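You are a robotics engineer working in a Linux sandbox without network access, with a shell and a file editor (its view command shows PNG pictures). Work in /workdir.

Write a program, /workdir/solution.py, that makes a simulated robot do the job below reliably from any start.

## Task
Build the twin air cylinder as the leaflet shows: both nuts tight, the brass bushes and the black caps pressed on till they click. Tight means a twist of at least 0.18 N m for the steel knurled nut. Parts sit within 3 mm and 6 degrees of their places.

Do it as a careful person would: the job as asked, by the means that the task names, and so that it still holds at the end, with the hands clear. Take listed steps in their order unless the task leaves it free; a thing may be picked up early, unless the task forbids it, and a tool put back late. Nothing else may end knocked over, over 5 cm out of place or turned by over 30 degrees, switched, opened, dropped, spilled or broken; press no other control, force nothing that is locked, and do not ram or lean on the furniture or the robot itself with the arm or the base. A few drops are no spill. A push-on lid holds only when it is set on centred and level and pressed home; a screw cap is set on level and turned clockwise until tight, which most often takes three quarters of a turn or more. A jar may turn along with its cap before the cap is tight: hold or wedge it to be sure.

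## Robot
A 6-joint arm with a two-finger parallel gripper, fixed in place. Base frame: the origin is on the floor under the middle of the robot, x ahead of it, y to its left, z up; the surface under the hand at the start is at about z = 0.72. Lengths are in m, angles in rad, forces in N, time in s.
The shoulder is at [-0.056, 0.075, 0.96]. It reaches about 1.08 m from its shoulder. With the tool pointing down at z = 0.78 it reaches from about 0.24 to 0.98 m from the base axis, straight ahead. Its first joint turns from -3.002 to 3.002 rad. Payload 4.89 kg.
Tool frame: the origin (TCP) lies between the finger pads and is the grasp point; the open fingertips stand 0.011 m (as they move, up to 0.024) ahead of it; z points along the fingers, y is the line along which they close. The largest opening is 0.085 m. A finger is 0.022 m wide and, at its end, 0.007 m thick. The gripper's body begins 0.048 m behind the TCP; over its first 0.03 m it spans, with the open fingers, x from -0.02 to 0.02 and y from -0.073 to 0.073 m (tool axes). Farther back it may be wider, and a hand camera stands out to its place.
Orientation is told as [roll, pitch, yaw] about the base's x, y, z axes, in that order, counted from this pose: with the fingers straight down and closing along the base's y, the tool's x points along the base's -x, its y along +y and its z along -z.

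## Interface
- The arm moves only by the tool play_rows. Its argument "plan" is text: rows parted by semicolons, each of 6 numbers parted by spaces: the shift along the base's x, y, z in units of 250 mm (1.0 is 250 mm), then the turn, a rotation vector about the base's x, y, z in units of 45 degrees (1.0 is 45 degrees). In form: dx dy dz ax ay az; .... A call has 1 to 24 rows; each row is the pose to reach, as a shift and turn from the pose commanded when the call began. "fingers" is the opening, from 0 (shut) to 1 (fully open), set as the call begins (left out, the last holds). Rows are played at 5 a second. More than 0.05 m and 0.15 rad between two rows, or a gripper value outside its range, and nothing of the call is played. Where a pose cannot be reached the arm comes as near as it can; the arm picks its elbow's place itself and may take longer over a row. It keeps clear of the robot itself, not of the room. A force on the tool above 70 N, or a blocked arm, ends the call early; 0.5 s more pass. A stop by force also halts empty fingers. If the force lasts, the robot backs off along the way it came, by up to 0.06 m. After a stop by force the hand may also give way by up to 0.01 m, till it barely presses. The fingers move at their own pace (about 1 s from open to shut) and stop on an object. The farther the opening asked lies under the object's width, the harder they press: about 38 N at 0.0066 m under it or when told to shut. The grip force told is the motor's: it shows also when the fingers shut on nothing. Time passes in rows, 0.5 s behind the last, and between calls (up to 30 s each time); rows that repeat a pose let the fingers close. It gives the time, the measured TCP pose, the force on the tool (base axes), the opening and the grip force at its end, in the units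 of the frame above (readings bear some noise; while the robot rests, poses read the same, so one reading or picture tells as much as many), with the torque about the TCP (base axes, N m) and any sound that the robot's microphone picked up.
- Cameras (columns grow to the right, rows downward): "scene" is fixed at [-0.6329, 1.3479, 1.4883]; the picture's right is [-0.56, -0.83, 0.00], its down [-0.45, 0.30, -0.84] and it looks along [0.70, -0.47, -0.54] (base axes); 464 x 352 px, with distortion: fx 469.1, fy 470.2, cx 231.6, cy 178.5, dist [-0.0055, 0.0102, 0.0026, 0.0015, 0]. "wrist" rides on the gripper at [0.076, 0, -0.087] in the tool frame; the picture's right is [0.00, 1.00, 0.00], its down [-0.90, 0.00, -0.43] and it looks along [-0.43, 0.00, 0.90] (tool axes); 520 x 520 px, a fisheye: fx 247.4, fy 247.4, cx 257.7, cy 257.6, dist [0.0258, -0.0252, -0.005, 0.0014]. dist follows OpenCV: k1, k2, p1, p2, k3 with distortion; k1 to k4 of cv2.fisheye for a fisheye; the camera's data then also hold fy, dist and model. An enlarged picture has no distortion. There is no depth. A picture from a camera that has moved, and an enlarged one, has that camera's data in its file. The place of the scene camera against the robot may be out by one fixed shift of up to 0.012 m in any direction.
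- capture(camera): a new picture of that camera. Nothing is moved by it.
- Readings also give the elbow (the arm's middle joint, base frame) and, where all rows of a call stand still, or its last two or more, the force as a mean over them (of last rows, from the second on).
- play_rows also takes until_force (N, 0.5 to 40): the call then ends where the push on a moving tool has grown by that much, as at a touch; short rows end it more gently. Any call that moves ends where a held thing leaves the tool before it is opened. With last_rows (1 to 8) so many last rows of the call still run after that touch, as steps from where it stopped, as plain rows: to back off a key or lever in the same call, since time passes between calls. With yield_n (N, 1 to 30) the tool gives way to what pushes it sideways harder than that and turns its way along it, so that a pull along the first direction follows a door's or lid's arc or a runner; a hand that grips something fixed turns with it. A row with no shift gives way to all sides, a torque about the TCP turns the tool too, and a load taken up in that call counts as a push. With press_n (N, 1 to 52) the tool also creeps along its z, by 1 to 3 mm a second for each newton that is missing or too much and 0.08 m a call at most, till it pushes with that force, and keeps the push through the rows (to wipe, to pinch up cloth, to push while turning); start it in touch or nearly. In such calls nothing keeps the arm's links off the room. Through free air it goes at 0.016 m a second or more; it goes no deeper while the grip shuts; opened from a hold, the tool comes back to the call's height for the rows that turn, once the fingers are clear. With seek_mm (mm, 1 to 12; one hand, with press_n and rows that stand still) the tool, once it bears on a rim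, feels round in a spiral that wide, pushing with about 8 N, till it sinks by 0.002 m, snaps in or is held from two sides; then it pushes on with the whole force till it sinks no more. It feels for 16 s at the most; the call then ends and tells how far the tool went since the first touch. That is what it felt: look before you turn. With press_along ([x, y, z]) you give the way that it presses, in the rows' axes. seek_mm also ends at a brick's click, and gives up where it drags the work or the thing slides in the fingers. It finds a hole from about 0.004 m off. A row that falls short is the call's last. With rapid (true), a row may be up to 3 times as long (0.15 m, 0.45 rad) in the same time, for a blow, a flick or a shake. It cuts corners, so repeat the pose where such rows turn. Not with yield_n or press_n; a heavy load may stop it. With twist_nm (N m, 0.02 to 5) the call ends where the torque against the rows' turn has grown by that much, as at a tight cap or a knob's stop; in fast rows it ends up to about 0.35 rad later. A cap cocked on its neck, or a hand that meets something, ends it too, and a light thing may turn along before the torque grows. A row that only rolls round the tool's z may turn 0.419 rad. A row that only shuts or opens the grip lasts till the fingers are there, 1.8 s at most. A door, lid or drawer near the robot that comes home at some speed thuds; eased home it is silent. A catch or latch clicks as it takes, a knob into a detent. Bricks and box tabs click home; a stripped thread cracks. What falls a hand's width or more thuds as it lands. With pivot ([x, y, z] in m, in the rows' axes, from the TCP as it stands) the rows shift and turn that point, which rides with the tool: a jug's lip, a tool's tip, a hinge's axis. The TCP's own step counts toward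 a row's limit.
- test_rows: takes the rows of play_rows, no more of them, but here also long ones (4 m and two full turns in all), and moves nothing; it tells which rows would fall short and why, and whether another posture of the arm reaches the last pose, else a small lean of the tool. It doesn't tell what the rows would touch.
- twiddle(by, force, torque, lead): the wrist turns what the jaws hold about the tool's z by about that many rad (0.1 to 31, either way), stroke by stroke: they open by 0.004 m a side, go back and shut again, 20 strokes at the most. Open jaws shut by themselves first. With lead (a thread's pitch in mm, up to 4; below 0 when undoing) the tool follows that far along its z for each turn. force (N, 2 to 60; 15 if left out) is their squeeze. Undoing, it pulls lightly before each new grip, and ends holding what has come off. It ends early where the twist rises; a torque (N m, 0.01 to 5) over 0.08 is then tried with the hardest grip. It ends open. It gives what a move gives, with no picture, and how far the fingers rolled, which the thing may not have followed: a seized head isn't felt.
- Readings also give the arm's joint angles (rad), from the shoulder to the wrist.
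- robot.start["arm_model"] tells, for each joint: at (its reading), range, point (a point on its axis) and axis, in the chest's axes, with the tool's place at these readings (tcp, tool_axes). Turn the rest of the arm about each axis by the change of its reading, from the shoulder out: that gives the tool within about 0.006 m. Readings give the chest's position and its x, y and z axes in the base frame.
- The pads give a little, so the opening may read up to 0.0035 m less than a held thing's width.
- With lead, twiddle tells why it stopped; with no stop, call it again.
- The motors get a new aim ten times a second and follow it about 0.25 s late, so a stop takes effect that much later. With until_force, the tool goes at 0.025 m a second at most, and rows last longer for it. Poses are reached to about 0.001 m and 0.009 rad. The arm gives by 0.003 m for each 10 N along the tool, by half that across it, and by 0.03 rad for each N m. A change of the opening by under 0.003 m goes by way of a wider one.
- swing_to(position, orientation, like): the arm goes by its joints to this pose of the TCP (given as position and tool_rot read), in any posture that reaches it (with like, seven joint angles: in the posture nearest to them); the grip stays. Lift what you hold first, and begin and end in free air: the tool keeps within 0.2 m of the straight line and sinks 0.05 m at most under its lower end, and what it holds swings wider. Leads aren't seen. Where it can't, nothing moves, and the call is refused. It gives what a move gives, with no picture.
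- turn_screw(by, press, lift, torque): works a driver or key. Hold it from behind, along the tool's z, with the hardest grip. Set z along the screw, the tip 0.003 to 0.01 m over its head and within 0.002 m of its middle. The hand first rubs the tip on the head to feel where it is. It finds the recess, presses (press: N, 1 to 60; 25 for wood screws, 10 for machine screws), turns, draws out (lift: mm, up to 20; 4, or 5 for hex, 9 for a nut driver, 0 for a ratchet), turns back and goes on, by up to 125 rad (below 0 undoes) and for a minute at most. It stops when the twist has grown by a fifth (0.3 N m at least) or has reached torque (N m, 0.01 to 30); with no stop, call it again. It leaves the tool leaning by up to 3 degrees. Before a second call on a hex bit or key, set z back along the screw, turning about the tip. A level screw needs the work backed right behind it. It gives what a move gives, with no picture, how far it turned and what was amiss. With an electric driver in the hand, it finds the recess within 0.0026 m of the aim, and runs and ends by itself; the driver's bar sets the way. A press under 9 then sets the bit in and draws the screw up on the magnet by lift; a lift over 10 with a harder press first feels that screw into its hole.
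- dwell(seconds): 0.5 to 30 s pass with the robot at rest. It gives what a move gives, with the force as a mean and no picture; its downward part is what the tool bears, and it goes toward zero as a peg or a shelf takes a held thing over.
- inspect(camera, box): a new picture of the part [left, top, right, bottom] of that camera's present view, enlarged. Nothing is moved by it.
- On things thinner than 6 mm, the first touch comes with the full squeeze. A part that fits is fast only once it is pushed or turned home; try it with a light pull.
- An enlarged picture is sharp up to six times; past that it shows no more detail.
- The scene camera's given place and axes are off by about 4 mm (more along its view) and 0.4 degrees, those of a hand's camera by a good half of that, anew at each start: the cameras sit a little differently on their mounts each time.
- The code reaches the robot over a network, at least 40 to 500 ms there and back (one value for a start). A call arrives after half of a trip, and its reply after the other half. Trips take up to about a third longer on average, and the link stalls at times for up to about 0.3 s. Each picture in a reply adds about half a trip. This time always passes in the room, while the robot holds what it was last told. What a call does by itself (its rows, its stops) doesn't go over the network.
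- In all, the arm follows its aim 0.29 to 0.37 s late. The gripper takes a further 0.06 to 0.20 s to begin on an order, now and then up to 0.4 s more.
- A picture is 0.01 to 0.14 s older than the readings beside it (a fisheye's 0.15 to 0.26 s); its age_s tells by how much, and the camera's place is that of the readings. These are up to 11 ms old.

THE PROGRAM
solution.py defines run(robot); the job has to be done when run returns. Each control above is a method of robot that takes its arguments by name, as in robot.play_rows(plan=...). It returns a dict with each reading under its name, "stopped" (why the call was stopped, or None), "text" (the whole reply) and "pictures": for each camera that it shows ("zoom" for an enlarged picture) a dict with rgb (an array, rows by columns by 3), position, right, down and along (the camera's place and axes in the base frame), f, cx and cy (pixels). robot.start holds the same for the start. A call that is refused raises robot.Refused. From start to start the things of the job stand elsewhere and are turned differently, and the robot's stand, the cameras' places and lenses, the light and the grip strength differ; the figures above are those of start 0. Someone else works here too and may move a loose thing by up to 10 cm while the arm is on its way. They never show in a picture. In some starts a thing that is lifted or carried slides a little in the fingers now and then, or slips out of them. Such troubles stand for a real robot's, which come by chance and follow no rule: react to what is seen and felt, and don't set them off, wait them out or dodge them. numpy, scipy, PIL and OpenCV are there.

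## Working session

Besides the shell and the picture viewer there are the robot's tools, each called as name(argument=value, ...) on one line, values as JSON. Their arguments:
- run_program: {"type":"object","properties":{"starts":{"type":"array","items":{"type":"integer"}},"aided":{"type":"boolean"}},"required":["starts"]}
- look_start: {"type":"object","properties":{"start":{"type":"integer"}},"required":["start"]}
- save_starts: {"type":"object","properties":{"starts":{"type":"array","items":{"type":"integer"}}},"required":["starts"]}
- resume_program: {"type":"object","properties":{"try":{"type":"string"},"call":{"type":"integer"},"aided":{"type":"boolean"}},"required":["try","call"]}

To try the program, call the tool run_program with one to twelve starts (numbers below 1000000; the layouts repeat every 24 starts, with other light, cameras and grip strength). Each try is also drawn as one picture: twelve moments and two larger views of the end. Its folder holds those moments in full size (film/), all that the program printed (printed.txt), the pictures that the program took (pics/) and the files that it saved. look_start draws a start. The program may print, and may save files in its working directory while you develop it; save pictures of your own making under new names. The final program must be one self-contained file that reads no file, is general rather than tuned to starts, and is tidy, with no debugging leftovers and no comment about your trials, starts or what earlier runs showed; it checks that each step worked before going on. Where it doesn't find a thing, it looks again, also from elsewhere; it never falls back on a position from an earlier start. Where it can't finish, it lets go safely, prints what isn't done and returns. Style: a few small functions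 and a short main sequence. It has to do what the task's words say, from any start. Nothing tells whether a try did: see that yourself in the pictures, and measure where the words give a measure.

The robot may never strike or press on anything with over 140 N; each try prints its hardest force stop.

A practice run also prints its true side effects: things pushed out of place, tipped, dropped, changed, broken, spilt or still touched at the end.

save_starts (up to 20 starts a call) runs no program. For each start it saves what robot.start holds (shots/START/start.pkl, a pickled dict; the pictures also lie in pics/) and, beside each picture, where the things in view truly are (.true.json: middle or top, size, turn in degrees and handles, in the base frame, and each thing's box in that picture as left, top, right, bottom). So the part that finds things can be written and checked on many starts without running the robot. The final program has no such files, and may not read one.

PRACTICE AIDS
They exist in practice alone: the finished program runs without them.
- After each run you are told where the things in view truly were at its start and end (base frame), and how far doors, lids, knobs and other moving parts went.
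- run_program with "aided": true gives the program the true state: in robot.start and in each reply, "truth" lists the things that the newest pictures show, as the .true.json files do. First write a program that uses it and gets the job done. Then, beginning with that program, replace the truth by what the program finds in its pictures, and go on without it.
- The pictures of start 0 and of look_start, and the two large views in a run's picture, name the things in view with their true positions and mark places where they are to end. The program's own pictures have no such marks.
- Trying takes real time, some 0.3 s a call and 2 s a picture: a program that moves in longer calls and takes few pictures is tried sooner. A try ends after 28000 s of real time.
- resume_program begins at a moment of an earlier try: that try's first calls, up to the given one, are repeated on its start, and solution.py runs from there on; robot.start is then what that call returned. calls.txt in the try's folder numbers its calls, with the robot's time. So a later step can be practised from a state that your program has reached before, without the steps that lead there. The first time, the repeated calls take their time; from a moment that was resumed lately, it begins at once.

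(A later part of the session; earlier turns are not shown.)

```bash
cd /workdir && cat src/e_steps.py
```

```text
# ---------------------------------------------------------------- picking up and putting down

@dataclass
class Grasp:
    tool: np.ndarray
    width: float
    opening: float
    hold: np.ndarray                # the thing's pose in the tool frame once the fingers have shut
    drop: float                     # the length of the way down to it
    via: np.ndarray = None          # where to put the thing down for a better grasp


def anchor_of(thing):
    """The point that the lowest corners of the fingers are to have between them."""
    if thing.upright:
        return apply(thing.pose, thing.kind.grip * UP)
    x, y, z = apply(thing.pose, np.clip((thing.kind.grip + thing.height) / 2, 19, 60) * UP)
    return np.array([x, y, max(thing.heights[0] + 3, z - 13)])


def closing_lines(thing):
    """The hand's headings in which it can take the thing, each with the thing's width."""
    if thing.same_all_round:
        return [(yaw, thing.kind.width) for yaw in ALL_ROUND]
    widths = {0: BASE.width} if thing.kind is BASE else {1: thing.kind.width, 2: thing.height}
    return [(bearing(thing.pose[:3, axis]) + side, width) for axis, width in widths.items()
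            for side in (-np.pi / 2, np.pi / 2) if abs(thing.pose[2, axis]) < 0.7 and width < 60]


def grasp_of(thing, yaw, width, lean, skew, cant, offset):
    """A grasp that leans about its closing line; a skew or canted one turns the thing as the fingers shut."""
    anchor, pose, closing = anchor_of(thing), thing.pose, spin(yaw)[:3, 1]
    anchor += closing * ((thing.middle - anchor) @ closing)
    if thing.same_all_round:
        pose = about(frame(anchor), spin(yaw + np.pi / 2 - bearing(pose[:3, 1]))) @ pose
    across = max([*pose[:3, :3].T, *-pose[:3, :3].T], key=closing.dot)
    pose = about(frame(anchor), frame(turn=np.cross(across, closing))) @ pose
    opening = min(85, width / np.cos(skew) + 28 * abs(np.tan(skew)) + (9 if cant or offset else 14))
    rise = 11 * (abs(np.sin(lean)) + np.cos(lean)) + (opening / 2 + 5) * abs(cant)
    pad = frame(anchor, yaw * UP) @ frame((offset, 0, rise))
    hand = tilt(lean) @ DOWNWARD @ frame((0, 0, 11 - fingertip(width)))
    misfit = about(frame((thing.middle - pad[:3, 3]) * UP), frame(turn=(cant, 0, 0))) @ spin(skew)
    return Grasp(pad @ misfit @ hand, width, opening, inv(pad @ hand) @ pose, thing.heights[1] - anchor[2] + 22)


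def shuts_on(thing, grasp):
    """Whether nothing of the thing keeps the fingers from shutting to the width."""
    return not thing.round or hand_shape(round(grasp.width) + 3).gap(apply(grasp.hold, thing.shape.skin)).min() > 0


def grasp_styles(thing):
    """Leans, skews, cants and offsets across the fingers, the simplest first."""
    leans = (0, 0.1, 0.2, 0.32, 0.45, 0.58, 0.7, 0.8, 0.9)
    if thing.kind in (HEAD, YOKE):
        skews, cants, reach, costs = (0, 0.2, 0.4, 0.6, 0.8)[:4 + (thing.kind is YOKE)], (0, 0.1, 0.2), 0.12, (1, 2, 8, 0.06)
    elif abs(thing.pose[2, 2]) < 0.9:
        skews, cants, reach, costs = (0, 0.2, 0.4), (0, 0.15, 0.3), 0.45, (1, 2, 3, 0.03)
    else:
        skews, cants, reach, costs = [0], [0], 0.45, (1, 2, 3, 0.03)
    styles = product(leans, skews, cants, [offset for offset in (0, 2, 8, 20, 45) if offset < reach * thing.length])
    return [list(product(*({-size, size} for size in style))) for style in sorted(styles, key=np.array(costs).dot)]


def ease(bench, tool, drop, opening, obstacles, roll=None):
    """How good it is to come down to this tool pose: much room and little turning; negative if there is no room."""
    links, over = bench.arm.links, raised(tool, drop)
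    room = bench.room([tool], opening, obstacles)
    if room >= 1.5:
        way = links.through([tool] + links.climb(over, bench.table + 200 - over[2, 3]), 16)
        room = min(room, bench.room(way, opening, obstacles, 1.5))
    turn = links.roll(tool) - (bench.arm.joints[-1] if roll is None else roll)
    return -1 if room < 1.5 else min(room, 14) + 0.4 * (6 - abs(turn))


def free_spots(bench, thing):
    """Places on the table that are roomy, near the thing and well within reach."""
    obstacles, links = bench.obstacles(thing), bench.arm.links
    spots = [spot for spot in lattice(np.r_[bench.centre[:2], bench.table], 600, 30).reshape(-1, 3)
             if bench.on_table(spot) and links.solve(frame(spot + 100 * UP) @ DOWNWARD)[0] > 60]
    wanted = 70 + np.ptp(thing.skin[:, :2], axis=0).max() / 2
    return sorted(spots, key=lambda spot: norm(spot - thing.middle) / 8 - min(wanted, norm((obstacles - spot)[:, :2], axis=1).min()))[:8]


def rests_for(kind, hold, tilts):
    """The resting poses, with these tilts, that a hand can give a thing that it holds so."""
    return [resting(kind, tilt(angle)) for angle in tilts if slant(tilt(angle) @ inv(hold)) > 2.24]


def righting(thing):
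    """The tilts to give the thing next: upright, or halfway there."""
    return [0] if slant(thing.pose) < 2.3 and abs(thing.pose[2, 1]) < 0.7 else [-np.pi / 2, np.pi / 2]


def can_be_retaken(bench, thing, obstacles):
    """Whether the next grasp is to be had: a straight one if the thing stands, else one that rights it."""
    leans, least = ([0], 6) if thing.upright else ([-0.8, 0.8], 0)
    grasps = (grasp_of(thing, *closing, lean, 0, 0, 0) for closing in closing_lines(thing) for lean in leans)
    return any(rests_for(thing.kind, grasp.hold, righting(thing))
               and ease(bench, grasp.tool, grasp.drop, grasp.opening, obstacles) > least for grasp in grasps)


def free_place(bench, thing, spots, hold, tilts):
    """A pose at one of the spots and with one of the tilts in which the hand can leave the thing."""
    obstacles = bench.obstacles(thing)
    for spot, rest in product(spots, rests_for(thing.kind, hold, tilts)):
        poses = [frame(spot, yaw * UP) @ rest for yaw in ALL_ROUND]
        merits = np.array([ease(bench, pose @ inv(hold), 60, thing.kind.width + 14, obstacles)
                           if thing.shape.gap(apply(inv(pose), obstacles)).min() > 20 else -1 for pose in poses])
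        for index in np.argsort(-merits):
            if merits[index] > 8 and can_be_retaken(bench, Thing(thing.kind, poses[index]), obstacles):
                return poses[index]
    return None


def plan_grasp(bench, thing):
    """A grasp for fitting; else one to stand the thing up, or to turn it halfway there; else one to get it out."""
    obstacles = np.vstack([bench.obstacles(thing), thing.skin[norm(thing.skin - anchor_of(thing), axis=1) > 55]])
    spots, lines = free_spots(bench, thing), closing_lines(thing)
    for tilts, styles in product((righting(thing), (np.pi / 2, -np.pi / 2, np.pi)), grasp_styles(thing)):
        lean, *misfits = np.abs(styles[0])
        usable = thing.upright and lean <= 0.35 * (thing.kind in (ROD, BASE)) and not any(misfits)
        grasps = [grasp_of(thing, *closing, *style) for closing in lines for style in styles]
        grasps = [grasp for grasp in grasps if rests_for(thing.kind, grasp.hold, tilts) and shuts_on(thing, grasp)]
        merits = np.array([ease(bench, grasp.tool, grasp.drop, grasp.opening, obstacles) for grasp in grasps])
        for index in np.argsort(-merits)[:min(8, np.count_nonzero(merits > 0))]:
            grasp = grasps[index]
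            grasp.via = None if usable else free_place(bench, thing, spots, grasp.hold, tilts)
            if usable or grasp.via is not None:
                return grasp
    raise Lost(thing, "cannot be grasped where it seems to be")


def look_closely(bench, thing):
    """Corrects the thing's pose, and makes sure that it does not lie the other way up."""
    view, slack, others = bench.look(thing.skin, 14), slack_on_table(thing, 6), bench.known(thing)
    flipped = Thing(thing.kind, thing.pose @ frame(thing.height * UP) @ tilt(np.pi))
    share = locate(thing, view, slack, others) or 0
    if thing.kind in ONE_WAY_UP and (locate(flipped, view, slack, others) or 0) > share + 0.08:
        thing.pose = flipped.pose
        raise Trouble(f"the {thing.kind.name} lies the other way up")
    if not share:
        raise Lost(thing)


def pick_up(bench, thing):
    if not thing.known:
        raise Lost(thing)
    arm, grasp, planned = bench.arm, plan_grasp(bench, thing), thing.pose
    bench.travel(raised(grasp.tool, grasp.drop), grasp.opening)
    look_closely(bench, thing)
    tool = thing.pose @ inv(planned) @ grasp.tool
    if bench.room([raised(tool, 2)], grasp.opening, bench.obstacles(thing), -99) < -1:
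        raise Trouble(f"the {thing.kind.name} calls for another grasp")
    arm.settle(raised(tool, grasp.drop - 15))
    if not arm.lower(tool) and (arm.pose - tool)[2, 3] > 2:
        raise Lost(thing)
    arm.grip(0)
    bench.held, bench.hold, bench.width = thing, inv(arm.pose) @ tool @ grasp.hold, grasp.width
    bench.hold[1, 3] = grasp.hold[1, 3]
    bench.check_hold()
    return grasp


def measure_hold(bench, also=()):
    """Looks how the thing sits in the fingers; the picture also covers the points given."""
    arm, thing = bench.arm, bench.held
    view = bench.look(np.vstack([apply(arm.pose @ bench.hold, thing.shape.skin), *also]), 12)
    pads = arm.pose @ frame(PADS)
    for slack in ((2, 0.5, 2, 0.005, 0.03, 0.005), (7, 0.5, 9, 0.005, 0.2, 0.005), (12, 0.5, 16, 0.005, 0.6, 0.005)):
        if (locate(thing, view, slack, axes=pads, enough=0.5) or 0) > 0.78:
            break
    bench.hold = inv(arm.pose) @ thing.pose
    return view


def let_go(bench, height):
    arm = bench.arm
    arm.grip(bench.width + 9)
    bench.held = None
    arm.lift(max(5, height - bench.lowest(arm.aim)))


def put_down(bench, pose):
    arm, thing = bench.arm, bench.held
    bench.travel(raised(pose, 30) @ inv(bench.hold))
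    measure_hold(bench)
    arm.move(raised(pose, 20) @ inv(bench.hold), 10)
    for rows in (7, 3, 3, 3, 3, 3):
        if arm.press(5, rows) < 1:
            break
    bench.put(thing, pose)
    let_go(bench, thing.heights[1] - bench.table + 15)


def take(bench, part):
    """Picks the part up as it is needed, by way of the table if it is far off or has fallen over."""
    for _ in range(5):
        grasp = pick_up(bench, part)
        bench.arm.lift(grasp.drop)
        bench.check_hold()
        if grasp.via is None:
            return
        put_down(bench, grasp.via)
    raise Trouble(f"no good grasp of the {part.kind.name} was found")


def workable(bench, pose):
    """Whether the upright hand can work all over a base that stands so."""
    facing = spin(bearing(pose[:3, 3])) @ DOWNWARD
    places = [*product(BORES, [0], (100, 280)), *product(TIES, [0], (150, 215))]
    obstacles = bench.obstacles()
    high = obstacles[obstacles[:, 2] > bench.table + 170]
    return bench.room([frame(place) @ facing for place in apply(pose, places)], 40, high) > 10


def base_shift(bench):
    """A short shift that takes the base to a roomy place within reach, and how high to carry it there."""
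    base, obstacles = bench.base, bench.obstacles(bench.base)

    def gap(shift):
        return base.bulk.gap(apply(inv(frame(shift) @ base.pose), obstacles)).min()

    for shift in sorted(lattice((0, 0, 0), 192, 12).reshape(-1, 3), key=lambda shift: norm(shift) / 2 - min(45, gap(shift))):
        if gap(shift) > 8 and bench.on_table(base.middle + shift) and workable(bench, frame(shift - 8 * unit(shift)) @ base.pose):
            for height in (4, 40):
                if min(gap(part + height * UP) for part in spaced(0.2 * shift, shift, 10)) > 8:
                    return shift, height
    raise Trouble("there is no free place within reach for the base")


def bring_base_near(bench):
    arm, base = bench.arm, bench.base
    if workable(bench, base.pose):
        return
    shift, height = base_shift(bench)
    grasp = pick_up(bench, base)
    low = arm.pose
    arm.play(arm.links.through([low, raised(low, height), raised(frame(shift) @ low, height), frame(shift) @ low], 4))
    bench.put(base, frame(shift) @ base.pose)
    let_go(bench, grasp.drop + 10)
    if not bench.check(base, slack_on_table(base, 8)):
        raise Lost(base)


# ---------------------------------------------------------------- fitting

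PITCH = 1.25
TIGHT = 0.18                # N m
SLEEVE_RELEASE = 102        # a sleeve is let go once its foot is inside the barrel
THREAD_START = 128.5        # a nut rests here before it is turned


def check_assembly(bench):
    """Corrects the assembly's pose by its topmost plate."""
    plate = bench.face(bench.base)
    if locate(plate, bench.look(plate.skin, 14), slack_on_table(plate, 5), bench.known()) == 0:
        raise Lost(bench.base)
    bench.put(bench.base, raised(plate.pose, -plate.kind.level))


def over_seat(bench, part, hold, depth, roll=None):
    """The turn of the part on its seat that leaves the hand the most room."""
    turns = [spin(yaw) for yaw in (ALL_ROUND if part.round else EITHER_WAY)]
    seat, obstacles = raised(bench.seat(part), depth - part.kind.level), bench.obstacles(part)
    return max(turns, key=lambda turn: ease(bench, seat @ turn @ inv(hold), part.kind.entry + 35 - depth,
                                            part.kind.width + 9, obstacles, roll))


def line_up(bench, part, depth):
    """Brings the held part just over the place where it goes in."""
    arm, kind = bench.arm, part.kind
    turn = over_seat(bench, part, bench.hold, depth, -2.4 if kind is NUT else None)
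    bench.travel(raised(bench.seat(part) @ turn, kind.entry - kind.level + 35) @ inv(bench.hold))
    check_assembly(bench)
    guide = {ROD: BARREL, SLEEVE: ROD, YOKE: ROD, CAP: ROD}.get(kind)
    guides = [other for other in bench.all(guide) if part.seat in (0, other.seat)]
    view = measure_hold(bench, [other.skin[other.shape.skin[:, 2] > other.height - 25] for other in guides])
    shifts = [(other.pose - bench.seat(other))[:3, 3] for other in guides
              if locate(other, view, (3, 3, 0, 0, 0, 0), bench.known())]
    goal = frame(np.mean(shifts or [np.zeros(3)], axis=0)) @ raised(bench.seat(part) @ turn, kind.entry - kind.level)
    arm.move(raised(goal, 9) @ inv(bench.hold), 15)
    for height in (4, 5.5, 4, 5.5):
        arm.settle(raised(goal, height) @ inv(bench.hold))
        if apart(arm.pose @ bench.hold, goal) < 0.6:
            break


def height_held(bench):
    bench.check_hold()
    return (bench.arm.pose @ bench.hold)[2, 3] - bench.table


def sink(bench, part, depth):
    """Lets the held part down with a light push till it rests at that depth; where it sticks, it feels round."""
    arm, seeks = bench.arm, 2
    for _ in range(20):
        left = height_held(bench) - depth
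        if part.kind is SLEEVE and left < 2:
            return
        if arm.press(8 if part.kind is HEAD else 6, int(np.clip(left / 2.4 - 1, 2, 24))) < 0.7:
            if arm.clicked or height_held(bench) - depth < 2.5:
                return
            if not seeks:
                break
            arm.press(8, 2, seek_mm=2)
            seeks -= 1
    raise Trouble(f"the {part.kind.name} stopped {height_held(bench) - depth:.1f} mm over its seat")


def press_till_click(bench, part):
    """Pushes harder, also with a higher grip in case the fingertips bear on something."""
    arm = bench.arm
    for force, higher in ((12, 0), (20, 2.5)):
        if not arm.clicked:
            if higher:
                arm.grip(bench.width + 5)
                arm.lift(higher)
                arm.grip(0)
                bench.hold[2, 3] += higher
            arm.press(force, 5)
            arm.press(2, 10)
    if not arm.clicked:
        raise Trouble(f"the {part.kind.name} did not click")


def start_thread(bench):
    arm = bench.arm
    axis = frame((arm.pose @ bench.hold)[:3, 3])
    arm.play([about(axis, spin(-angle)) @ arm.aim for angle in spaced(0.14, 3, 0.14)], press_n=5, twist_nm=0.15)


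def look_on_guide(bench, part, enough):
    """Looks for the part on its seat and over it, and notes where it is; returns its height over the seat."""
    arm, kind, seat = bench.arm, part.kind, bench.seat(part)
    if kind is SLEEVE or apart(arm.pose, seat) > 15:
        steep = (frame(np.r_[seat[:2, 3], bench.table + 215], yaw * UP) @ DOWNWARD @ frame((-35, 0, 0)) for yaw in ALL_ROUND)
        bench.travel(max(steep, key=lambda tool: ease(bench, tool, 0, 40, bench.obstacles(part))))
    arm.play([arm.aim])
    guesses = [Thing(kind, raised(seat, height)) for height in spaced(65 * (kind is SLEEVE), kind.entry - kind.level, 7)]
    view = bench.look(np.vstack([Thing(kind, seat).skin, guesses[-1].skin]), 14)
    shares = {guess: locate(guess, view, (2, 2, 4, 0, 0, 0.03 * (not part.round)), bench.known(part), enough=enough)
              for guess in guesses}
    found = [guess for guess in guesses if shares[guess] and (part.round or view.has_colour(guess))]
    covers_piston = kind is SLEEVE and view.share_of("shaded brass", apply(seat, ring(0, 9.5, 0, 60)[0])) < 0.055
    bench.put(part, max(found, key=shares.get).pose if found else seat, known=bool(found or covers_piston))
    return (part.pose - seat)[2, 3] if part.known else np.inf


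def fit(bench, part):
    arm, kind = bench.arm, part.kind
    depth = {SLEEVE: SLEEVE_RELEASE, NUT: THREAD_START}.get(kind, kind.level)
    if bench.held or not bench.on_guide(part):
        if not bench.held:
            take(bench, part)
        arm.clicked = False
        line_up(bench, part, depth)
    elif part.pose[2, 3] > bench.table + depth + 2 or kind in (BUSH, CAP) and not arm.clicked:
        pick_up(bench, part)
    if bench.held:
        sink(bench, part, depth)
        if kind in (BUSH, CAP):
            press_till_click(bench, part)
        if kind is NUT:
            start_thread(bench)
        let_go(bench, 140 if kind is BARREL else 182)
        if look_on_guide(bench, part, enough=0.7 if kind is SLEEVE else 0.58) > (10 if kind is NUT else 6 if kind is SLEEVE else 2):
            raise Lost(part)
        if kind in (BUSH, CAP) and not arm.clicked:
            raise Trouble(f"the {kind.name} came loose again")
    if kind is NUT:
        run_down(bench, part)
    part.fitted, arm.clicked = True, False
    bench.put(part, bench.seat(part))


# ---------------------------------------------------------------- the nuts

def nut_grasp(bench, nut, roll):
    tool = frame(nut.pose[:3, 3] + 32 * UP) @ DOWNWARD
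    return tool @ spin(roll - bench.arm.links.roll(tool))


def nut_gap(bench, nut):
    """How far the nut is seen to be over the head."""
    if not bench.check(nut, (2, 2, 3, 0, 0, 0)):
        raise Lost(nut)
    return (nut.pose - bench.seat(nut))[2, 3]


def reach_for_nut(bench, nut):
    tool = nut_grasp(bench, nut, np.clip(bench.arm.joints[-1], -2.7, 2.7))
    bench.travel(raised(tool, 55), NUT.width + 8)
    nut_gap(bench, nut)
    tool[:3, 3] = nut_grasp(bench, nut, 0)[:3, 3]
    bench.arm.move(raised(tool, 22), 15)
    bench.arm.settle(raised(tool, 16))
    if not bench.arm.lower(tool):
        raise Trouble("the fingers do not get round the nut")


def stroke(bench, nut, turn, step, opening, **options):
    """Winds the open hand back, shuts it and turns the nut clockwise; tells whether the twist rose."""
    arm, start = bench.arm, nut_grasp(bench, nut, -2.7)
    arm.play([start @ spin(angle) for angle in spaced(arm.links.roll(arm.aim) + 2.7, 0, 0.4)], rapid=True)
    arm.grip(opening)
    return arm.play([raised(arm.aim @ spin(angle), -PITCH * angle / (2 * np.pi)) for angle in spaced(0, turn, step)[1:]], **options)


def run_down(bench, nut):
    """Screws the nut down till it is just short of the head: one nut alone would lever the head up."""
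    reach_for_nut(bench, nut)
    snug = False
    for _ in range(14):
        gap = nut_gap(bench, nut)
        if gap < (2.8 if snug else 1.2):
            bench.arm.lift(60)
            return
        push = {"press_n": 5} if gap > 7 else {}
        snug = stroke(bench, nut, min(5.4, (gap - 0.8) * 2 * np.pi / PITCH), 0.4, NUT.width - 4, twist_nm=0.15, **push)
        bench.arm.grip(NUT.width + 5)
    raise Trouble("the nut does not run down its thread")


def firm_up(arm):
    """Turns on in small steps till the twist, as a running mean, is well over what is asked; returns its peak."""
    twists, peak = [], 0
    while len(twists) < 20 and peak < 1.8 * TIGHT:
        arm.play([arm.aim @ spin(0.05)])
        twists.append(arm.twist)
        peak = max(peak, sum(twists[-4:]) / 4)
    return peak


def tighten(bench, nut):
    """Gives the nut one short stroke; tells whether it is then tight."""
    arm = bench.arm
    reach_for_nut(bench, nut)
    tight = stroke(bench, nut, 2.4, 0.1, 0, twist_nm=0.2) and firm_up(arm) > 1.3 * TIGHT
    arm.grip(NUT.width + 5)
    if abs(nut_gap(bench, nut)) > 3:
        raise Trouble("the nut does not bear on the head where it should")
    arm.lift(60)
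    return tight


def tighten_evenly(bench):
    """Goes from nut to nut, so that the head stays level, till three strokes in a row have ended tight."""
    in_a_row = 0
    for nut in bench.all(NUT)[::-1] * 10:
        in_a_row = in_a_row + 1 if persist(bench, tighten, nut) else 0
        if in_a_row == 3:
            return True
    return False


# ---------------------------------------------------------------- the job

def rise(bench, height):
    """Opens an empty hand a little and takes the hand straight up."""
    arm = bench.arm
    if not bench.held:
        arm.grip(arm.opening + 6)
    arm.play(arm.links.through(arm.links.climb(arm.pose, max(5, height - bench.lowest(arm.pose))), 11))


def set_aside(bench):
    """Puts down what the hand holds."""
    thing = bench.held
    thing.pose = bench.arm.pose @ bench.hold
    place = free_place(bench, thing, free_spots(bench, thing), bench.hold, (0, np.pi / 2, -np.pi / 2, np.pi))
    if place is None:
        raise Trouble(f"there is no place to put the {thing.kind.name} down")
    put_down(bench, place)


def recover(bench, trouble, afresh):
    """Backs off, and looks for whatever was lost."""
    lost = getattr(trouble, "thing", None)
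    if bench.held and not bench.holding():
        if bench.hangs_askew():
            bench.width, afresh = bench.arm.opening, True
        else:
            lost, bench.held = bench.held, None
            lost.pose = bench.arm.pose @ bench.hold
    if lost:
        lost = bench.base if lost.fitted else lost
        bench.put(lost, lost.pose, known=False)
    last_seen = lost.pose if lost and lost.pose is not None else bench.arm.pose
    rise(bench, 187)
    if lost in bench.parts and apart(last_seen, bench.seat(lost)) < 60:
        look_on_guide(bench, lost, enough=0.72)
    search(bench, last_seen[:3, 3], lost)
    if bench.held and afresh:
        set_aside(bench)


def persist(bench, step, *arguments):
    """Does the step, and recovers and tries again if it goes wrong."""
    trouble = None
    for failures in range(12):
        try:
            if trouble:
                print(f"Trying again: {trouble}")
                recover(bench, trouble, afresh=failures % 2 == 0)
            return step(bench, *arguments)
        except NotFound:
            raise
        except (Trouble, bench.arm.robot.Refused) as latest:
            trouble = latest
    raise trouble


def withdraw(bench):
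    """Puts down what the hand still holds and takes the hand clear."""
    if bench.holding():
        rise(bench, 187)
        set_aside(bench)
    bench.held = None
    rise(bench, 240)


def run(robot):
    bench, tight = Bench(robot), False
    try:
        find_leaflet(bench)
        persist(bench, search)
        persist(bench, calibrate)
        persist(bench, bring_base_near)
        for kind in PARTS:
            for part in bench.all(kind):
                persist(bench, fit, part)
            if kind is NUT:
                tight = tighten_evenly(bench)
    except (Trouble, robot.Refused) as trouble:
        print(f"Stopped: {trouble}.")
    undone = [part.kind.name for part in bench.parts if not part.fitted] + ["tightening the nuts"] * (not tight)
    print(f"Not done: {', '.join(undone)}." if undone else "The cylinder is built.")
    try:
        withdraw(bench)
    except (Trouble, robot.Refused) as trouble:
        print(f"The hand may not be clear: {trouble}")
```

```bash
cd /workdir && cat dev/cal.py dev/rp.py dev/hooks.py dev/b.sh dev/ed.py dev/lg.sh dev/tr.sh; ls runs | tail -30
```

```text
exec(open('/workdir/dev/rp.py').read())
import re
def caldata(run):
    L=open(f'/workdir/runs/{run}/log.txt').read().splitlines()
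    c0=[int(l.split()[0][1:]) for l in L if 'STEP calibrate' in l][0]
    calls=[int(l.split()[0][1:]) for l in L if 'see calibrate base' in l][-5:]
    b=bench_at(run,c0); return b,[view_at(b,run,c) for c in calls]
def tw(c): return np.r_[c[:3,3],1000*turn_between(np.eye(4),c)]
if __name__=='__main__':
  for run in sys.argv[1:]:
    run=run.split('/')[-1]
    b,V=caldata(run); t0=time.time(); O=b.known(b.base); c=fit_mount(b.base,V,O); dt=time.time()-t0; R=[]
    for v in V:
        t=Thing(BASE,b.base.pose); s=locate(t,v,(5,5,3,0,0,.02),O,enough=0); R.append('%.2f/%.1f'%(s,norm((t.pose-b.base.pose)[:3,3])))
    print(run,tw(c).round(1),'z%.1f'%b.base.pose[2,3],*R,'%.0fs'%dt,flush=True)
exec(open('/workdir/dev/idt.py').read().split("if __name__")[0])
class FakeRobot:
    def __init__(s,start): s.start=start
def things_of(b): return [b.leaflet,b.base,b.rack,*b.parts]
def bench_at(run,call):
    start,states=pickle.load(open(f'/workdir/runs/{run}/state.pkl','rb'))
    b=Bench(FakeRobot(start)); d,a,T,h=pickle.loads(states[max(c for c in states if c<=call)]); vars(b).update(d); vars(b.arm).update(a)
    for t,v in zip(things_of(b),T): vars(t).update(v)
    b.held=None if h is None else things_of(b)[h]
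    b.told=Bench(FakeRobot(start)).arm.mount
    return b
def view_at(b,run,call,opening=86):
    v=load('/workdir/runs/'+run,call); tool=v.pose@inv(b.told)
    l=[l for l in open(f'/workdir/runs/{run}/log.txt') if l[0]=='#' and int(l.split()[0][1:])<call and ' . ' in l][-1]
    tool[:3,3]=np.array(re.search(r'\[([^\]]*)\] j',l).group(1).split(),float); opening=round(float(re.search(r' w(\S+)',l).group(1)))+1
    return View(v.picture,tool@b.arm.mount,[(hand_shape(opening),tool)])
def draw(v,things,size=780,others=()):
    im=np.ascontiguousarray(v.picture['rgb']); k=size/im.shape[0]; im=cv2.resize(im,None,fx=k,fy=k,interpolation=cv2.INTER_CUBIC)
    for t,c in zip(things,[(255,0,0),(0,120,255),(0,200,0),(255,0,255)]*9):
        P=v.edges(t,others)[0]
        if len(P):
            for u in v.project(apply(t.pose,P)): cv2.circle(im,tuple(np.int32(((u+.5)*k-.5)*8)),7,c,-1,cv2.LINE_AA,3)
    return im


# ======== dev hooks
import pickle, time, sys, os, traceback, functools
np.set_printoptions(precision=1,suppress=True,linewidth=250)
_LOG=open('log.txt','w',buffering=1); _S=dict(calls=0,pics=0,depth=0,clock=0,bench=None)
def _log(*a): print('#%d t%.0f'%(_S['calls'],_S['clock']),'  '*_S['depth'],*a,file=_LOG)
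def _p(pose): return 'None' if pose is None else '%s tilt%s yaw%.1f'%(pose[:3,3],(pose[:2,2]*1000).round(0),np.degrees(heading(pose)))
def _overlay(tag,thing,view,others=(),before=None):
    im=np.ascontiguousarray(view.picture['rgb'][...,::-1]); k=640/max(im.shape[:2]); im=cv2.resize(im,None,fx=k,fy=k,interpolation=cv2.INTER_CUBIC)
    for t,c in ((before,(255,128,0)),(thing,(0,0,255) if thing.kind is not YOKE else (0,255,0))):
        if t is None: continue
        P=view.edges(t,[o for o in others if o is not thing])[0]
        if len(P):
            for u in view.project(apply(t.pose,P[::1+(t is before)*2])): cv2.circle(im,tuple(np.int32(((u+.5)*k-.5)*8)),7,c,-1,cv2.LINE_AA,3)
    _S['pics']+=1; cv2.putText(im,'%d #%d %s'%(_S['pics'],_S['calls'],tag),(5,22),0,.7,(255,0,255),2)
    cv2.imwrite('f%03d.jpg'%_S['pics'],im,[1,80]); return 'f%03d'%_S['pics']
class _Proxy:
    def __init__(s,r,start=None): s._r=r; s.start=start or r.start; s.Refused=r.Refused
    def __getattr__(s,n):
        f=getattr(s._r,n)
        def g(**k):
            _S['calls']+=1
            try: r=f(**k)
            except Exception as e: _log('!!',n,repr(e)[:300]); raise
            _S['clock']=r.get('clock',_S['clock'])
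            if n not in('capture','inspect'):
                o={a:(round(b,3) if isinstance(b,float) else b) for a,b in k.items() if a not in('plan','position','orientation','like','press_along')}
                _log('.',n[:4],k.get('plan','').count(';')+1,o or '',1000*np.array(r['position']),'j%.2f'%r['joint angles'][-1],'F',r.get('mean force',r['wrist_force']),'Tz',r['torque'][2],'w%.1f'%(1000*r['grip_width']),r.get('heard') or '',r.get('stopped') or '')
            return r
        return g
_locate=locate
def locate(thing,view,slack,others=(),axes=None,enough=0.58):
    before=Thing(thing.kind,thing.pose); share=_locate(thing,view,slack,others,axes,0.001); who=sys._getframe(1).f_code.co_name
    if who in('check','look_closely'): who=sys._getframe(2).f_code.co_name
    if who in("<listcomp>","<dictcomp>"): who=sys._getframe(2).f_code.co_name
    if (who=='look_on_guide' and (share or 0)<.6) or (who=='review' and (share or 1)>.55):
        if share is not None and share<enough: thing.pose=before.pose; return 0
        return share
    quiet=who in('<lambda>','calibrate','review') or (who=='likeness' and (share or 0)<.5) or (who=='nut_gap' and (share or 0)>.7)
    name='' if quiet else _overlay('%s %s %.2f'%(who,thing.kind.name,share or -1),thing,view,others,before)
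    if who!='likeness' or (share or 0)>.5: _log('see',who,thing.kind.name,None if share is None else '%.2f'%share,_p(thing.pose),'d',(thing.pose-before.pose)[:3,3],view.has_colour(thing) if who=='likeness' else '',name)
    if who in('likeness','pick_up') and (share or 0)>.55:
        P=thing.shape.skin; _S.setdefault('col',[]).append((who,thing.kind.name,share,thing.pose,name,sample(view.rgb,view.project(apply(thing.pose,P*(.8,.8,1)))[None])[0],np.percentile(view.rgb[::8,::8],(50,75),axis=(0,1)))); pickle.dump(_S['col'],open('col.pkl','wb'))
    if share is not None and share<enough: thing.pose=before.pose; return 0
    return share
def _wrap(name):
    f=globals().get(name)
    if f is None: return
    @functools.wraps(f)
    def g(*a,**k):
        _log('>',name,*[x.kind.name+('' if not x.seat else '%+d'%x.seat) for x in a if isinstance(x,Thing)],*[round(x,2) for x in a if isinstance(x,(int,float))]); _S['depth']+=1
        try: r=f(*a,**k)
        except Exception as e: _log('!',name,repr(e)); raise
        finally: _S['depth']-=1
        if isinstance(r,Grasp): _log('  grasp',_p(r.tool),'open%.0f'%r.opening,'via',_p(r.via))
        if name=='measure_hold': _log('  hold',_p(DOWNWARD@a[0].hold))
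        if name=='adopt': _log('  at',_p(a[1].pose))
        return r
    globals()[name]=g
for _n in 'find_leaflet search scan adopt calibrate pick_up plan_grasp measure_hold let_go put_down bring_base_near check_assembly line_up sink press_till_click start_thread look_on_guide set_aside fit reach_for_nut run_down tighten recover withdraw drag_near inspect_work'.split(): _wrap(_n)
def _things(b): return [b.leaflet,b.base,b.rack,*b.parts]
def _save(b):
    d={k:v for k,v in vars(b).items() if k not in('arm','leaflet','base','rack','parts','held','scene')}
    a={k:v for k,v in vars(b.arm).items() if k not in('robot','links','lens')}
    T=[{k:v for k,v in vars(t).items() if k not in('kind','view')} for t in _things(b)]
    _S.setdefault('states',{})[_S['calls']]=pickle.dumps((d,a,T,_things(b).index(b.held) if b.held else None))
    pickle.dump((b.arm.robot.start,_S['states']),open('state.pkl','wb'))
_persist=persist
def persist(bench,step,*a):
    _save(bench); _S['bench']=bench
    if _S.get('skip'):
        if _S['skip']>0: _S['skip']-=1; _S['persists']=_S.get('persists',0)+1; return
    _S['persists']=_S.get('persists',0)+1; bench._persists=_S['persists']; _save(bench)
    _log('== STEP',step.__name__,*[x.kind.name for x in a if isinstance(x,Thing)],'cpu%.0f'%time.process_time()); return _persist(bench,step,*a)
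_recover=recover
def recover(bench,trouble,**k): _save(bench); _S['tr']=_S.get('tr',0)+1; _log('TROUBLE',trouble); return _recover(bench,trouble,**k)
_travel=Bench.travel; _RNG=np.random.default_rng(int(time.time()*1e3)%2**31)
def _dropping(self,goal,opening=None):
    t=self.held
    if STRESS and t and t.kind is not BASE and not getattr(t,'dropped',0) and _RNG.random()<STRESS:
        t.dropped=1; rows=[p for leg in self.way(goal,self.arm.opening) for p in self.arm.links.through(leg)+leg[-1:]]
        k=_RNG.integers(0,len(rows)); self.arm.play(rows[:k]); _log('DROP',t.kind.name,k,len(rows),'h%.0f'%self.lowest(self.arm.pose))
        self.arm.play(rows[k:k+6],self.width+6); raise Trouble('dropped '+t.kind.name)
    return _travel(self,goal,opening)
Bench.travel=_dropping
def _probe(b):
    for nut in b.all(NUT):
        reach_for_nut(b,nut); b.arm.grip(0); T=[]
        for _ in range(24): b.arm.play([b.arm.aim@spin(0.006)]); T.append('%.2f'%b.arm.twist)
        _print('probe',' '.join(T)); b.arm.grip(NUT.width+5); b.arm.lift(60)
_evenly=tighten_evenly
def tighten_evenly(b):
    r=_evenly(b)
    if PROBE: _probe(b); raise Trouble('probe done')
    return r
_firm=firm_up
def firm_up(arm):
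    c=_S['calls']; r=_firm(arm); _log('FIRM %.2f in %d'%(r,_S['calls']-c)); return r
_print=print
def print(*a,**k):
    if 'file' in k or not str(a[0]).startswith('Trying'): _print(*a,**k)
_run=run; _Bench=Bench
def run(robot):
    global Bench
    if RESUME:
        start,states=pickle.load(open('/workdir/runs/%s/state.pkl'%RESUME[0],'rb')); now=robot.start; robot=_Proxy(robot,start)
        def Bench(r):
            b=_Bench(r); d,a,T,h=pickle.loads(states[RESUME[1]]); vars(b).update(d); vars(b.arm).update(a)
            for t,v in zip(_things(b),T): vars(t).update(v)
            b.held=None if h is None else _things(b)[h]; _S['calls']=RESUME[1]; _S['skip']=b._persists-1; return b
        globals()['find_leaflet']=lambda b:0
    else: robot=_Proxy(robot)
    try: _run(robot)
    except Exception: _log(traceback.format_exc()); print(traceback.format_exc()[-700:])
    print('troubles',_S.get('tr',0),'calls',_S['calls'],'clock %.0f'%_S['clock'],'cpu %.0f'%time.process_time())
#!/bin/bash
# b.sh final | b.sh | b.sh RUNFOLDER CALL
cd /workdir
python3 - "$@" <<'PY'
import sys,glob
a=sys.argv[1:]
t='\n\n\n'.join(open(f).read().strip('\n') for f in sorted(glob.glob('src/*.py')))+'\n'
if a!=['final']: t+=open('dev/hooks.py').read()+'RESUME=%r\n'%((a[0],int(a[1])) if a else None,)+'PROBE=%s\n'%__import__('os').environ.get('PROBE',0)+'STRESS=%s\n'%__import__('os').environ.get('STRESS',0)
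open('solution.py','w').write(t); compile(t,'s','exec'); print(len(t.splitlines()),'lines')
PY
def edit(p,*pairs):
    p='/workdir/'+p; t=open(p).read()
    for pr in pairs:
        if len(pr)==2:
            assert t.count(pr[0])==1,(p,pr[0],t.count(pr[0])); t=t.replace(*pr)
        else:
            a=t.index(pr[0]); b=t.index(pr[1],a) if pr[1] else len(t); t=t[:a]+pr[2]+t[b:]
    open(p,'w').write(t)
#!/bin/bash
# lg.sh folder from to
sed 's/; the commanded pose is now the measured one//; s/tilt\[-\?0\. *-\?0\.\]//g; s/  */ /g; s/stopped in //' /workdir/runs/$1/log.txt | awk -F'[# ]' -v a=$2 -v b=$3 '$2>=a && $2<=b' | grep -v '> check_assembly\|> measure_hold\|> plan_grasp\|! \|> adopt' | sed "s/'//g; s/yaw-\?0\.0//; s/ t[0-9]* / /; s/ Tz \S*//" | cut -c1-${4:-140}
#!/bin/bash
# tr.sh folder before after
grep -v '> check_assembly\|> measure_hold\|> plan_grasp\|! \|> adopt' /workdir/runs/$1/log.txt | sed 's/; the commanded pose is now the measured one//; s/tilt\[0\. 0\.\]//g; s/  */ /g; s/stopped in //' | cut -c1-165 | grep -B${2:-4} -A${3:-8} TROUBLE
019_start34
019_start35
019_start39
019_start42
020_start10
020_start11
020_start15
020_start18
020_start21
020_start24
020_start36
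020_start41
020_start44
020_start7
020_start8
020_start9
021_start8
022_start8
023_start27
023_start28
023_start30
023_start37
023_start38
023_start40
023_start43
023_start46
023_start47
023_start49
023_start50
023_start53
```

```bash
cd /workdir && dev/lg.sh 023_start47 425 515 160 | head -120; ls runs/023_start47/pics | sed -n '1,400p' | tr '\n' ' ' | tail -c 1500
```

```text
#425 . play 2 [ 734.9 -147.3 939.5] j-2.22 F [-0.4, 0.4, -0.4] w25.0 
#426 . swin 1 [ 736.4 -146.9 935.5] j-2.22 F [-0.2, -0.1, -1.2] w25.0 
#426 > sink bush-26 109
#427 . play 24 {press_n: 6} [ 736.5 -146.7 875.2] j-2.22 F [0.08, -0.04, -0.53] w25.0 
#428 . play 2 {press_n: 6} [ 736.3 -146.4 870.6] j-2.22 F [0.03, 0.01, -0.29] w25.0 
#429 . play 2 {press_n: 6} [ 736.3 -146.1 868.6] j-2.22 F [-1.38, 0.71, 3.66] w25.0 snap 
#430 . play 2 {press_n: 6} [ 736.3 -146.1 868.6] j-2.22 F [-2.09, 1.17, 6.28] w25.0 
#430 > press_till_click bush-26
#430 > let_go 182
#431 . play 1 {fingers: 0.4} [ 736.3 -146.1 868.6] j-2.22 F [0.02, 0.07, 0.03] w34.1 
#432 . play 5 [ 736.2 -147.2 928. ] j-2.22 F [-0.8, -0.2, -0.8] w34.1 
#432 > look_on_guide bush-26
#433 . play 1 [ 736.4 -147.2 927.9] j-2.22 F [0.09, -0.1, -0.01] w34.1 
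#434 see look_on_guide bush 0.95 [ 736.3 -146.9 828.8] yaw88.9 d [-0.3 0.4 -0.3] f082
#434 see look_on_guide bush 0.95 [ 736.3 -146.9 828.8] yaw88.9 d [-0.3 0.3 -7.2] f083
#434 see look_on_guide bush 0.81 [ 736.3 -147. 829.2] yaw88.9 d [ -0.3 0.2 -13.9] f084
#434 == STEP fit bush cpu121
#434 > fit bush+26
#434 > pick_up bush+26
#434 grasp [ 612.6 -110.9 759.3]  open39 via None
#435 . play 11 {fingers: 0.459} [ 613. -108.6 787.8] j-2.27 F [0.0, 1.0, 0.4] w38.7 
#436 see pick_up bush 0.98 [ 611.8 -110.1 720.1]  d [-0.8 0.8 0. ] f085
#436 see pick_up bush 0.42 [ 613.8 -107.1 744.1]  d [1.2 3.7 0. ] f086
#437 . swin 1 [ 612.3 -110.4 775. ] j-2.27 F [0.3, -0.1, 0.6] w38.7 
#438 . play 3 [ 612.2 -110.2 774.9] j-2.27 F [0.06, 0.08, 0.12] w38.7 
#439 . play 4 {until_force: 7} [ 612.5 -109.2 759.2] j-2.27 F [0.3, 0.0, 0.2] w38.7 
#440 . play 1 {fingers: 0.0} [ 612.5 -109.2 759.3] j-2.27 F [0.03, -0.14, 0.12] w24.7 
#440 grasp [ 612.6 -110.9 759.3]  open39 via None
#441 . play 3 [ 612.5 -110.3 789.3] j-2.27 F [0.4, 0.6, -1.4] w24.7 
#441 > line_up bush+26 109
#442 . play 11 [ 642.2 -104.2 888. ] j-2.24 F [-0.5, -0.1, 0.8] w0.1 row 7: the held thing left the tool
#442 TROUBLE row 7: the held thing left the tool
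#442 > recover
#443 . play 1 [ 641.1 -104.8 887.9] j-2.24 F [-0.11, 0.15, 0.04] w0.1 
#444 . play 1 {fingers: 0.072} [ 641.1 -104.8 888. ] j-2.24 F [-0.26, -0.11, 0.11] w6.0 
#445 . play 6 [ 640. -105.4 936.1] j-2.24 F [0.0, -0.3, 0.8] w6.0 
#445 > search bush+26
#446 . play 7 {fingers: 1.0} [ 653.2 -31. 1071.1] j-1.67 F [-0.36, 0.38, 0.39] w84.7 
#446 > scan 1
#450 . play 12 {fingers: 1.0} [ 776. -29.2 1070.8] j-0.46 F [0.55, 0.11, 0.22] w84.7 
#450 > scan 1
#453 . play 19 {fingers: 1.0} [ 556.3 -238.9 1071.4] j1.18 F [-0.4, -0.4, 0.04] w84.7 
#453 > scan 1
#455 see likeness bush 0.51 [ 620.6 -125.6 732.6] tilt[-185. 983.] yaw100.6 d [-0.6 -0.2 0. ] True f087
#456 . play 24 {fingers: 1.0} [ 704. -373.1 1069.7] j-1.65 F [0.03, 0.14, 0.16] w84.7 
#456 > scan 1
#459 . play 9 {fingers: 1.0} [ 783.4 -164.5 1071.6] j-1.65 F [-0.04, 0.55, 0.28] w84.7 
#459 > scan 1
#462 . play 9 {fingers: 1.0} [ 802.3 53.7 1069.1] j-1.66 F [-0.11, 0.53, 0.08] w84.7 
#462 > scan 1
#465 . play 9 {fingers: 1.0} [ 750.5 272.2 1070.4] j-1.65 F [-0.07, 0.85, 0.05] w84.7 
#465 > scan 1
#467 . play 9 {fingers: 1.0} [ 639.1 467.6 1069.8] j-1.64 F [-0.21, 0.12, 0.12] w84.7 
#467 > scan 1
#472 . play 24 {fingers: 1.0} [ 557.3 378.6 1070.4] j1.23 F [0.03, -0.09, -0.39] w84.7 
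#472 > scan 1
#477 . play 8 {fingers: 1.0} [ 651.5 201.7 1071. ] j1.23 F [0.64, -0.4, -0.09] w84.7 
#477 > scan 1
#479 . play 8 {fingers: 1.0} [ 686.2 5.9 1071.9] j1.23 F [0.09, -0.56, 0.09] w84.7 
#479 > scan 1
#482 . play 8 {fingers: 1.0} [ 656.1 -191.4 1067.5] j1.23 F [-0.26, -0.79, -0.05] w84.7 
#482 > scan 1
#484 see likeness bush 0.55 [ 623.7 -100.3 732.6] tilt[-193. -981.] yaw-101.1 d [0.6 0.3 0. ] True f088
#486 . play 8 {fingers: 1.0} [ 562.9 -365.7 1070.3] j1.23 F [-0.47, -0.87, 0.24] w84.7 
#486 > scan 1
#488 see likeness bush 0.51 [ 619.7 -124.5 720.1]  d [ 2.4 -0.8 0. ] True f089
#489 . play 8 {fingers: 1.0} [ 420.6 -506.8 1069.8] j1.22 F [-0.34, -0.39, 0.1] w84.7 
#489 > scan 1
#491 . play 9 {fingers: 1.0} [ 623.4 -573.3 1070.9] j2.16 F [0.43, 0.1, 0.31] w84.7 
#491 > scan 1
#493 . play 9 {fingers: 1.0} [ 760.8 -392.7 1068.3] j2.16 F [0.7, 0.13, 0.24] w84.7 
#493 > scan 1
#497 . play 9 {fingers: 1.0} [ 843.4 -184. 1069.4] j2.17 F [-0.1, 0.58, -0.08] w84.7 
#497 > scan 1
#499 see likeness bush 0.51 [ 634.5 -113.9 720.1]  d [ 1.9 -1.6 0. ] True f090
#500 . play 9 {fingers: 1.0} [ 861. 42. 1072.2] j2.17 F [-0.12, 0.55, -0.11] w84.7 
#500 > scan 1
#502 . play 9 {fingers: 1.0} [ 821. 260.8 1068.4] j2.17 F [-0.09, 0.69, 0.02] w84.7 
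#502 > scan 1
#504 . play 9 {fingers: 1.0} [ 721.4 458.9 1070. ] j2.16 F [0.06, 0.45, 0.03] w84.7 
#504 > scan 1
#508 > withdraw
#509 . play 1 {fingers: 1.0} [ 721.4 458.9 1070.4] j2.17 F [0.2, 0.14, -0.14] w84.7 
#510 . play 1 [ 721.7 457.2 1075.7] j2.16 F [-0.3, 0.3, -0.5] w84.7 
g 391_zoom.json 391_zoom.png 421_zoom.json 421_zoom.png 424_zoom.json 424_zoom.png 444_zoom.json 444_zoom.png 447_zoom.json 447_zoom.png 460_zoom.json 460_zoom.png 463_zoom.json 463_zoom.png 471_zoom.json 471_zoom.png 472_zoom.json 472_zoom.png 482_zoom.json 482_zoom.png 484_zoom.json 484_zoom.png 496_wrist.json 496_wrist.png 497_zoom.json 497_zoom.png 498_zoom.json 498_zoom.png 500_wrist.json 500_wrist.png 501_zoom.json 501_zoom.png 503_wrist.json 503_wrist.png 504_zoom.json 504_zoom.png 507_wrist.json 507_wrist.png 508_zoom.json 508_zoom.png 510_wrist.json 510_wrist.png 511_zoom.json 511_zoom.png 513_wrist.json 513_wrist.png 514_zoom.json 514_zoom.png 516_wrist.json 516_wrist.png 518_wrist.json 518_wrist.png 519_zoom.json 519_zoom.png 520_zoom.json 520_zoom.png 521_zoom.json 521_zoom.png 524_wrist.json 524_wrist.png 525_zoom.json 525_zoom.png 526_zoom.json 526_zoom.png 527_zoom.json 527_zoom.png 529_wrist.json 529_wrist.png 531_wrist.json 531_wrist.png 532_zoom.json 532_zoom.png 534_wrist.json 534_wrist.png 535_zoom.json 535_zoom.png 536_zoom.json 536_zoom.png 538_wrist.json 538_wrist.png 539_zoom.json 539_zoom.png 542_wrist.json 542_wrist.png 544_wrist.json 544_wrist.png 546_wrist.json 546_wrist.png 547_zoom.json 547_zoom.png 548_zoom.json 548_zoom.png 550_wrist.json 550_wrist.png 551_zoom.json 551_zoom.png 553_wrist.json 553_wrist.png 555_wrist.json 555_wrist.png 557_wrist.json 557_wrist.png 558_zoom.json 558_zoom.png 559_zoom.json 559_zoom.png 560_zoom.json 560_zoom.png 
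```

```bash
cd /workdir && cat dev/idt.py | head -40; cat dev/mont.py; R=runs/023_start47; python3 dev/mont.py /tmp/m.png 3 0.8 $R/f087.jpg $R/f088.jpg $R/f089.jpg $R/pics/496_wrist.png $R/pics/497_zoom.png $R/pics/498_zoom.png
```

```text
exec(open('/workdir/dev/off.py').read())
import collections,re
K={k.name:k for k in PARTS+(BASE,RACK)}
def load(d,call):
    shots=[int(l.split()[0]) for l in open(d+'/calls.txt') if l.split()[-1] in('capture','inspect')]
    F=sorted(glob.glob(d+'/pics/*.json'),key=lambda f:int(os.path.basename(f).split('_')[0]))
    f=F[shots.index(call)-len(shots)]; p=json.load(open(f)); p['rgb']=cv2.imread(f[:-4]+'png')[...,::-1]; return View(p,camera_pose(p))
def cases(pat):
    for d in sorted(glob.glob('/workdir/runs/'+pat)):
        s=int(d.split('start')[1]); T=truth(s); calls={l.split()[-1]:int(l.split()[0][1:]) for l in open(d+'/log.txt') if 'see likeness' in l}
        C=pickle.load(open(d+'/col.pkl','rb')); T+=[Thing(K[c[1]],c[3]) for c in C if c[0]=='pick_up']
        for who,k,share,pose,name,rgb,ref in C:
            if who=='likeness' and name in calls: yield d,calls[name],Thing(K[k],pose),share,any(u.kind.name==k and apart(u.pose,pose)<9 and abs(slant(u.pose)-slant(pose))<.5 for u in T),name
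if __name__=='__main__':
    alt={'a':Shape([], [(0, [(15, 0), (15, 90)])], drilled([0], (13.3, 0), (13.3, 90))),
         'b':Shape([], [(0, [(15, 0), (15, 90)])], drilled([0], (13, 0), (13, 90))),
         'c':Shape([], [(0, [(14.9, 0), (14.9, 90)])], drilled([0], (13.6, 0), (13.6, 90)))}
    R=collections.defaultdict(list)
    for d,call,t,share,ok,name in cases('017*'):
        if t.kind is not BARREL: R[t.kind.name,ok].append(share); continue
        v=load(d,call); R['barrel',ok].append(share)
        for a,sh in alt.items():
            u=Thing(Kind('b','any',sh),t.pose); R['barrel-'+a,ok].append(locate(u,v,slack_on_table(u,3),enough=0) or 0)
    for k in sorted(R): print(k,len(R[k]),np.sort(R[k])[:7] if k[1] else np.sort(R[k])[::-1][:7],'med %.2f'%np.median(R[k]))
import cv2, numpy as np, sys
def mont(files, cols, out, scale=1.0):
    ims=[cv2.imread(f) if isinstance(f,str) else f for f in files]
    h=max(i.shape[0] for i in ims); w=max(i.shape[1] for i in ims)
    rows=(len(ims)+cols-1)//cols
    M=np.zeros((rows*h,cols*w,3),np.uint8)
    for k,i in enumerate(ims):
        M[(k//cols)*h:(k//cols)*h+i.shape[0],(k%cols)*w:(k%cols)*w+i.shape[1]]=i
    if scale!=1: M=cv2.resize(M,None,fx=scale,fy=scale,interpolation=cv2.INTER_AREA if scale<1 else cv2.INTER_CUBIC)
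    cv2.imwrite(out,M)
if __name__=='__main__':
    mont(sys.argv[4:],int(sys.argv[2]),sys.argv[1],float(sys.argv[3]))
```

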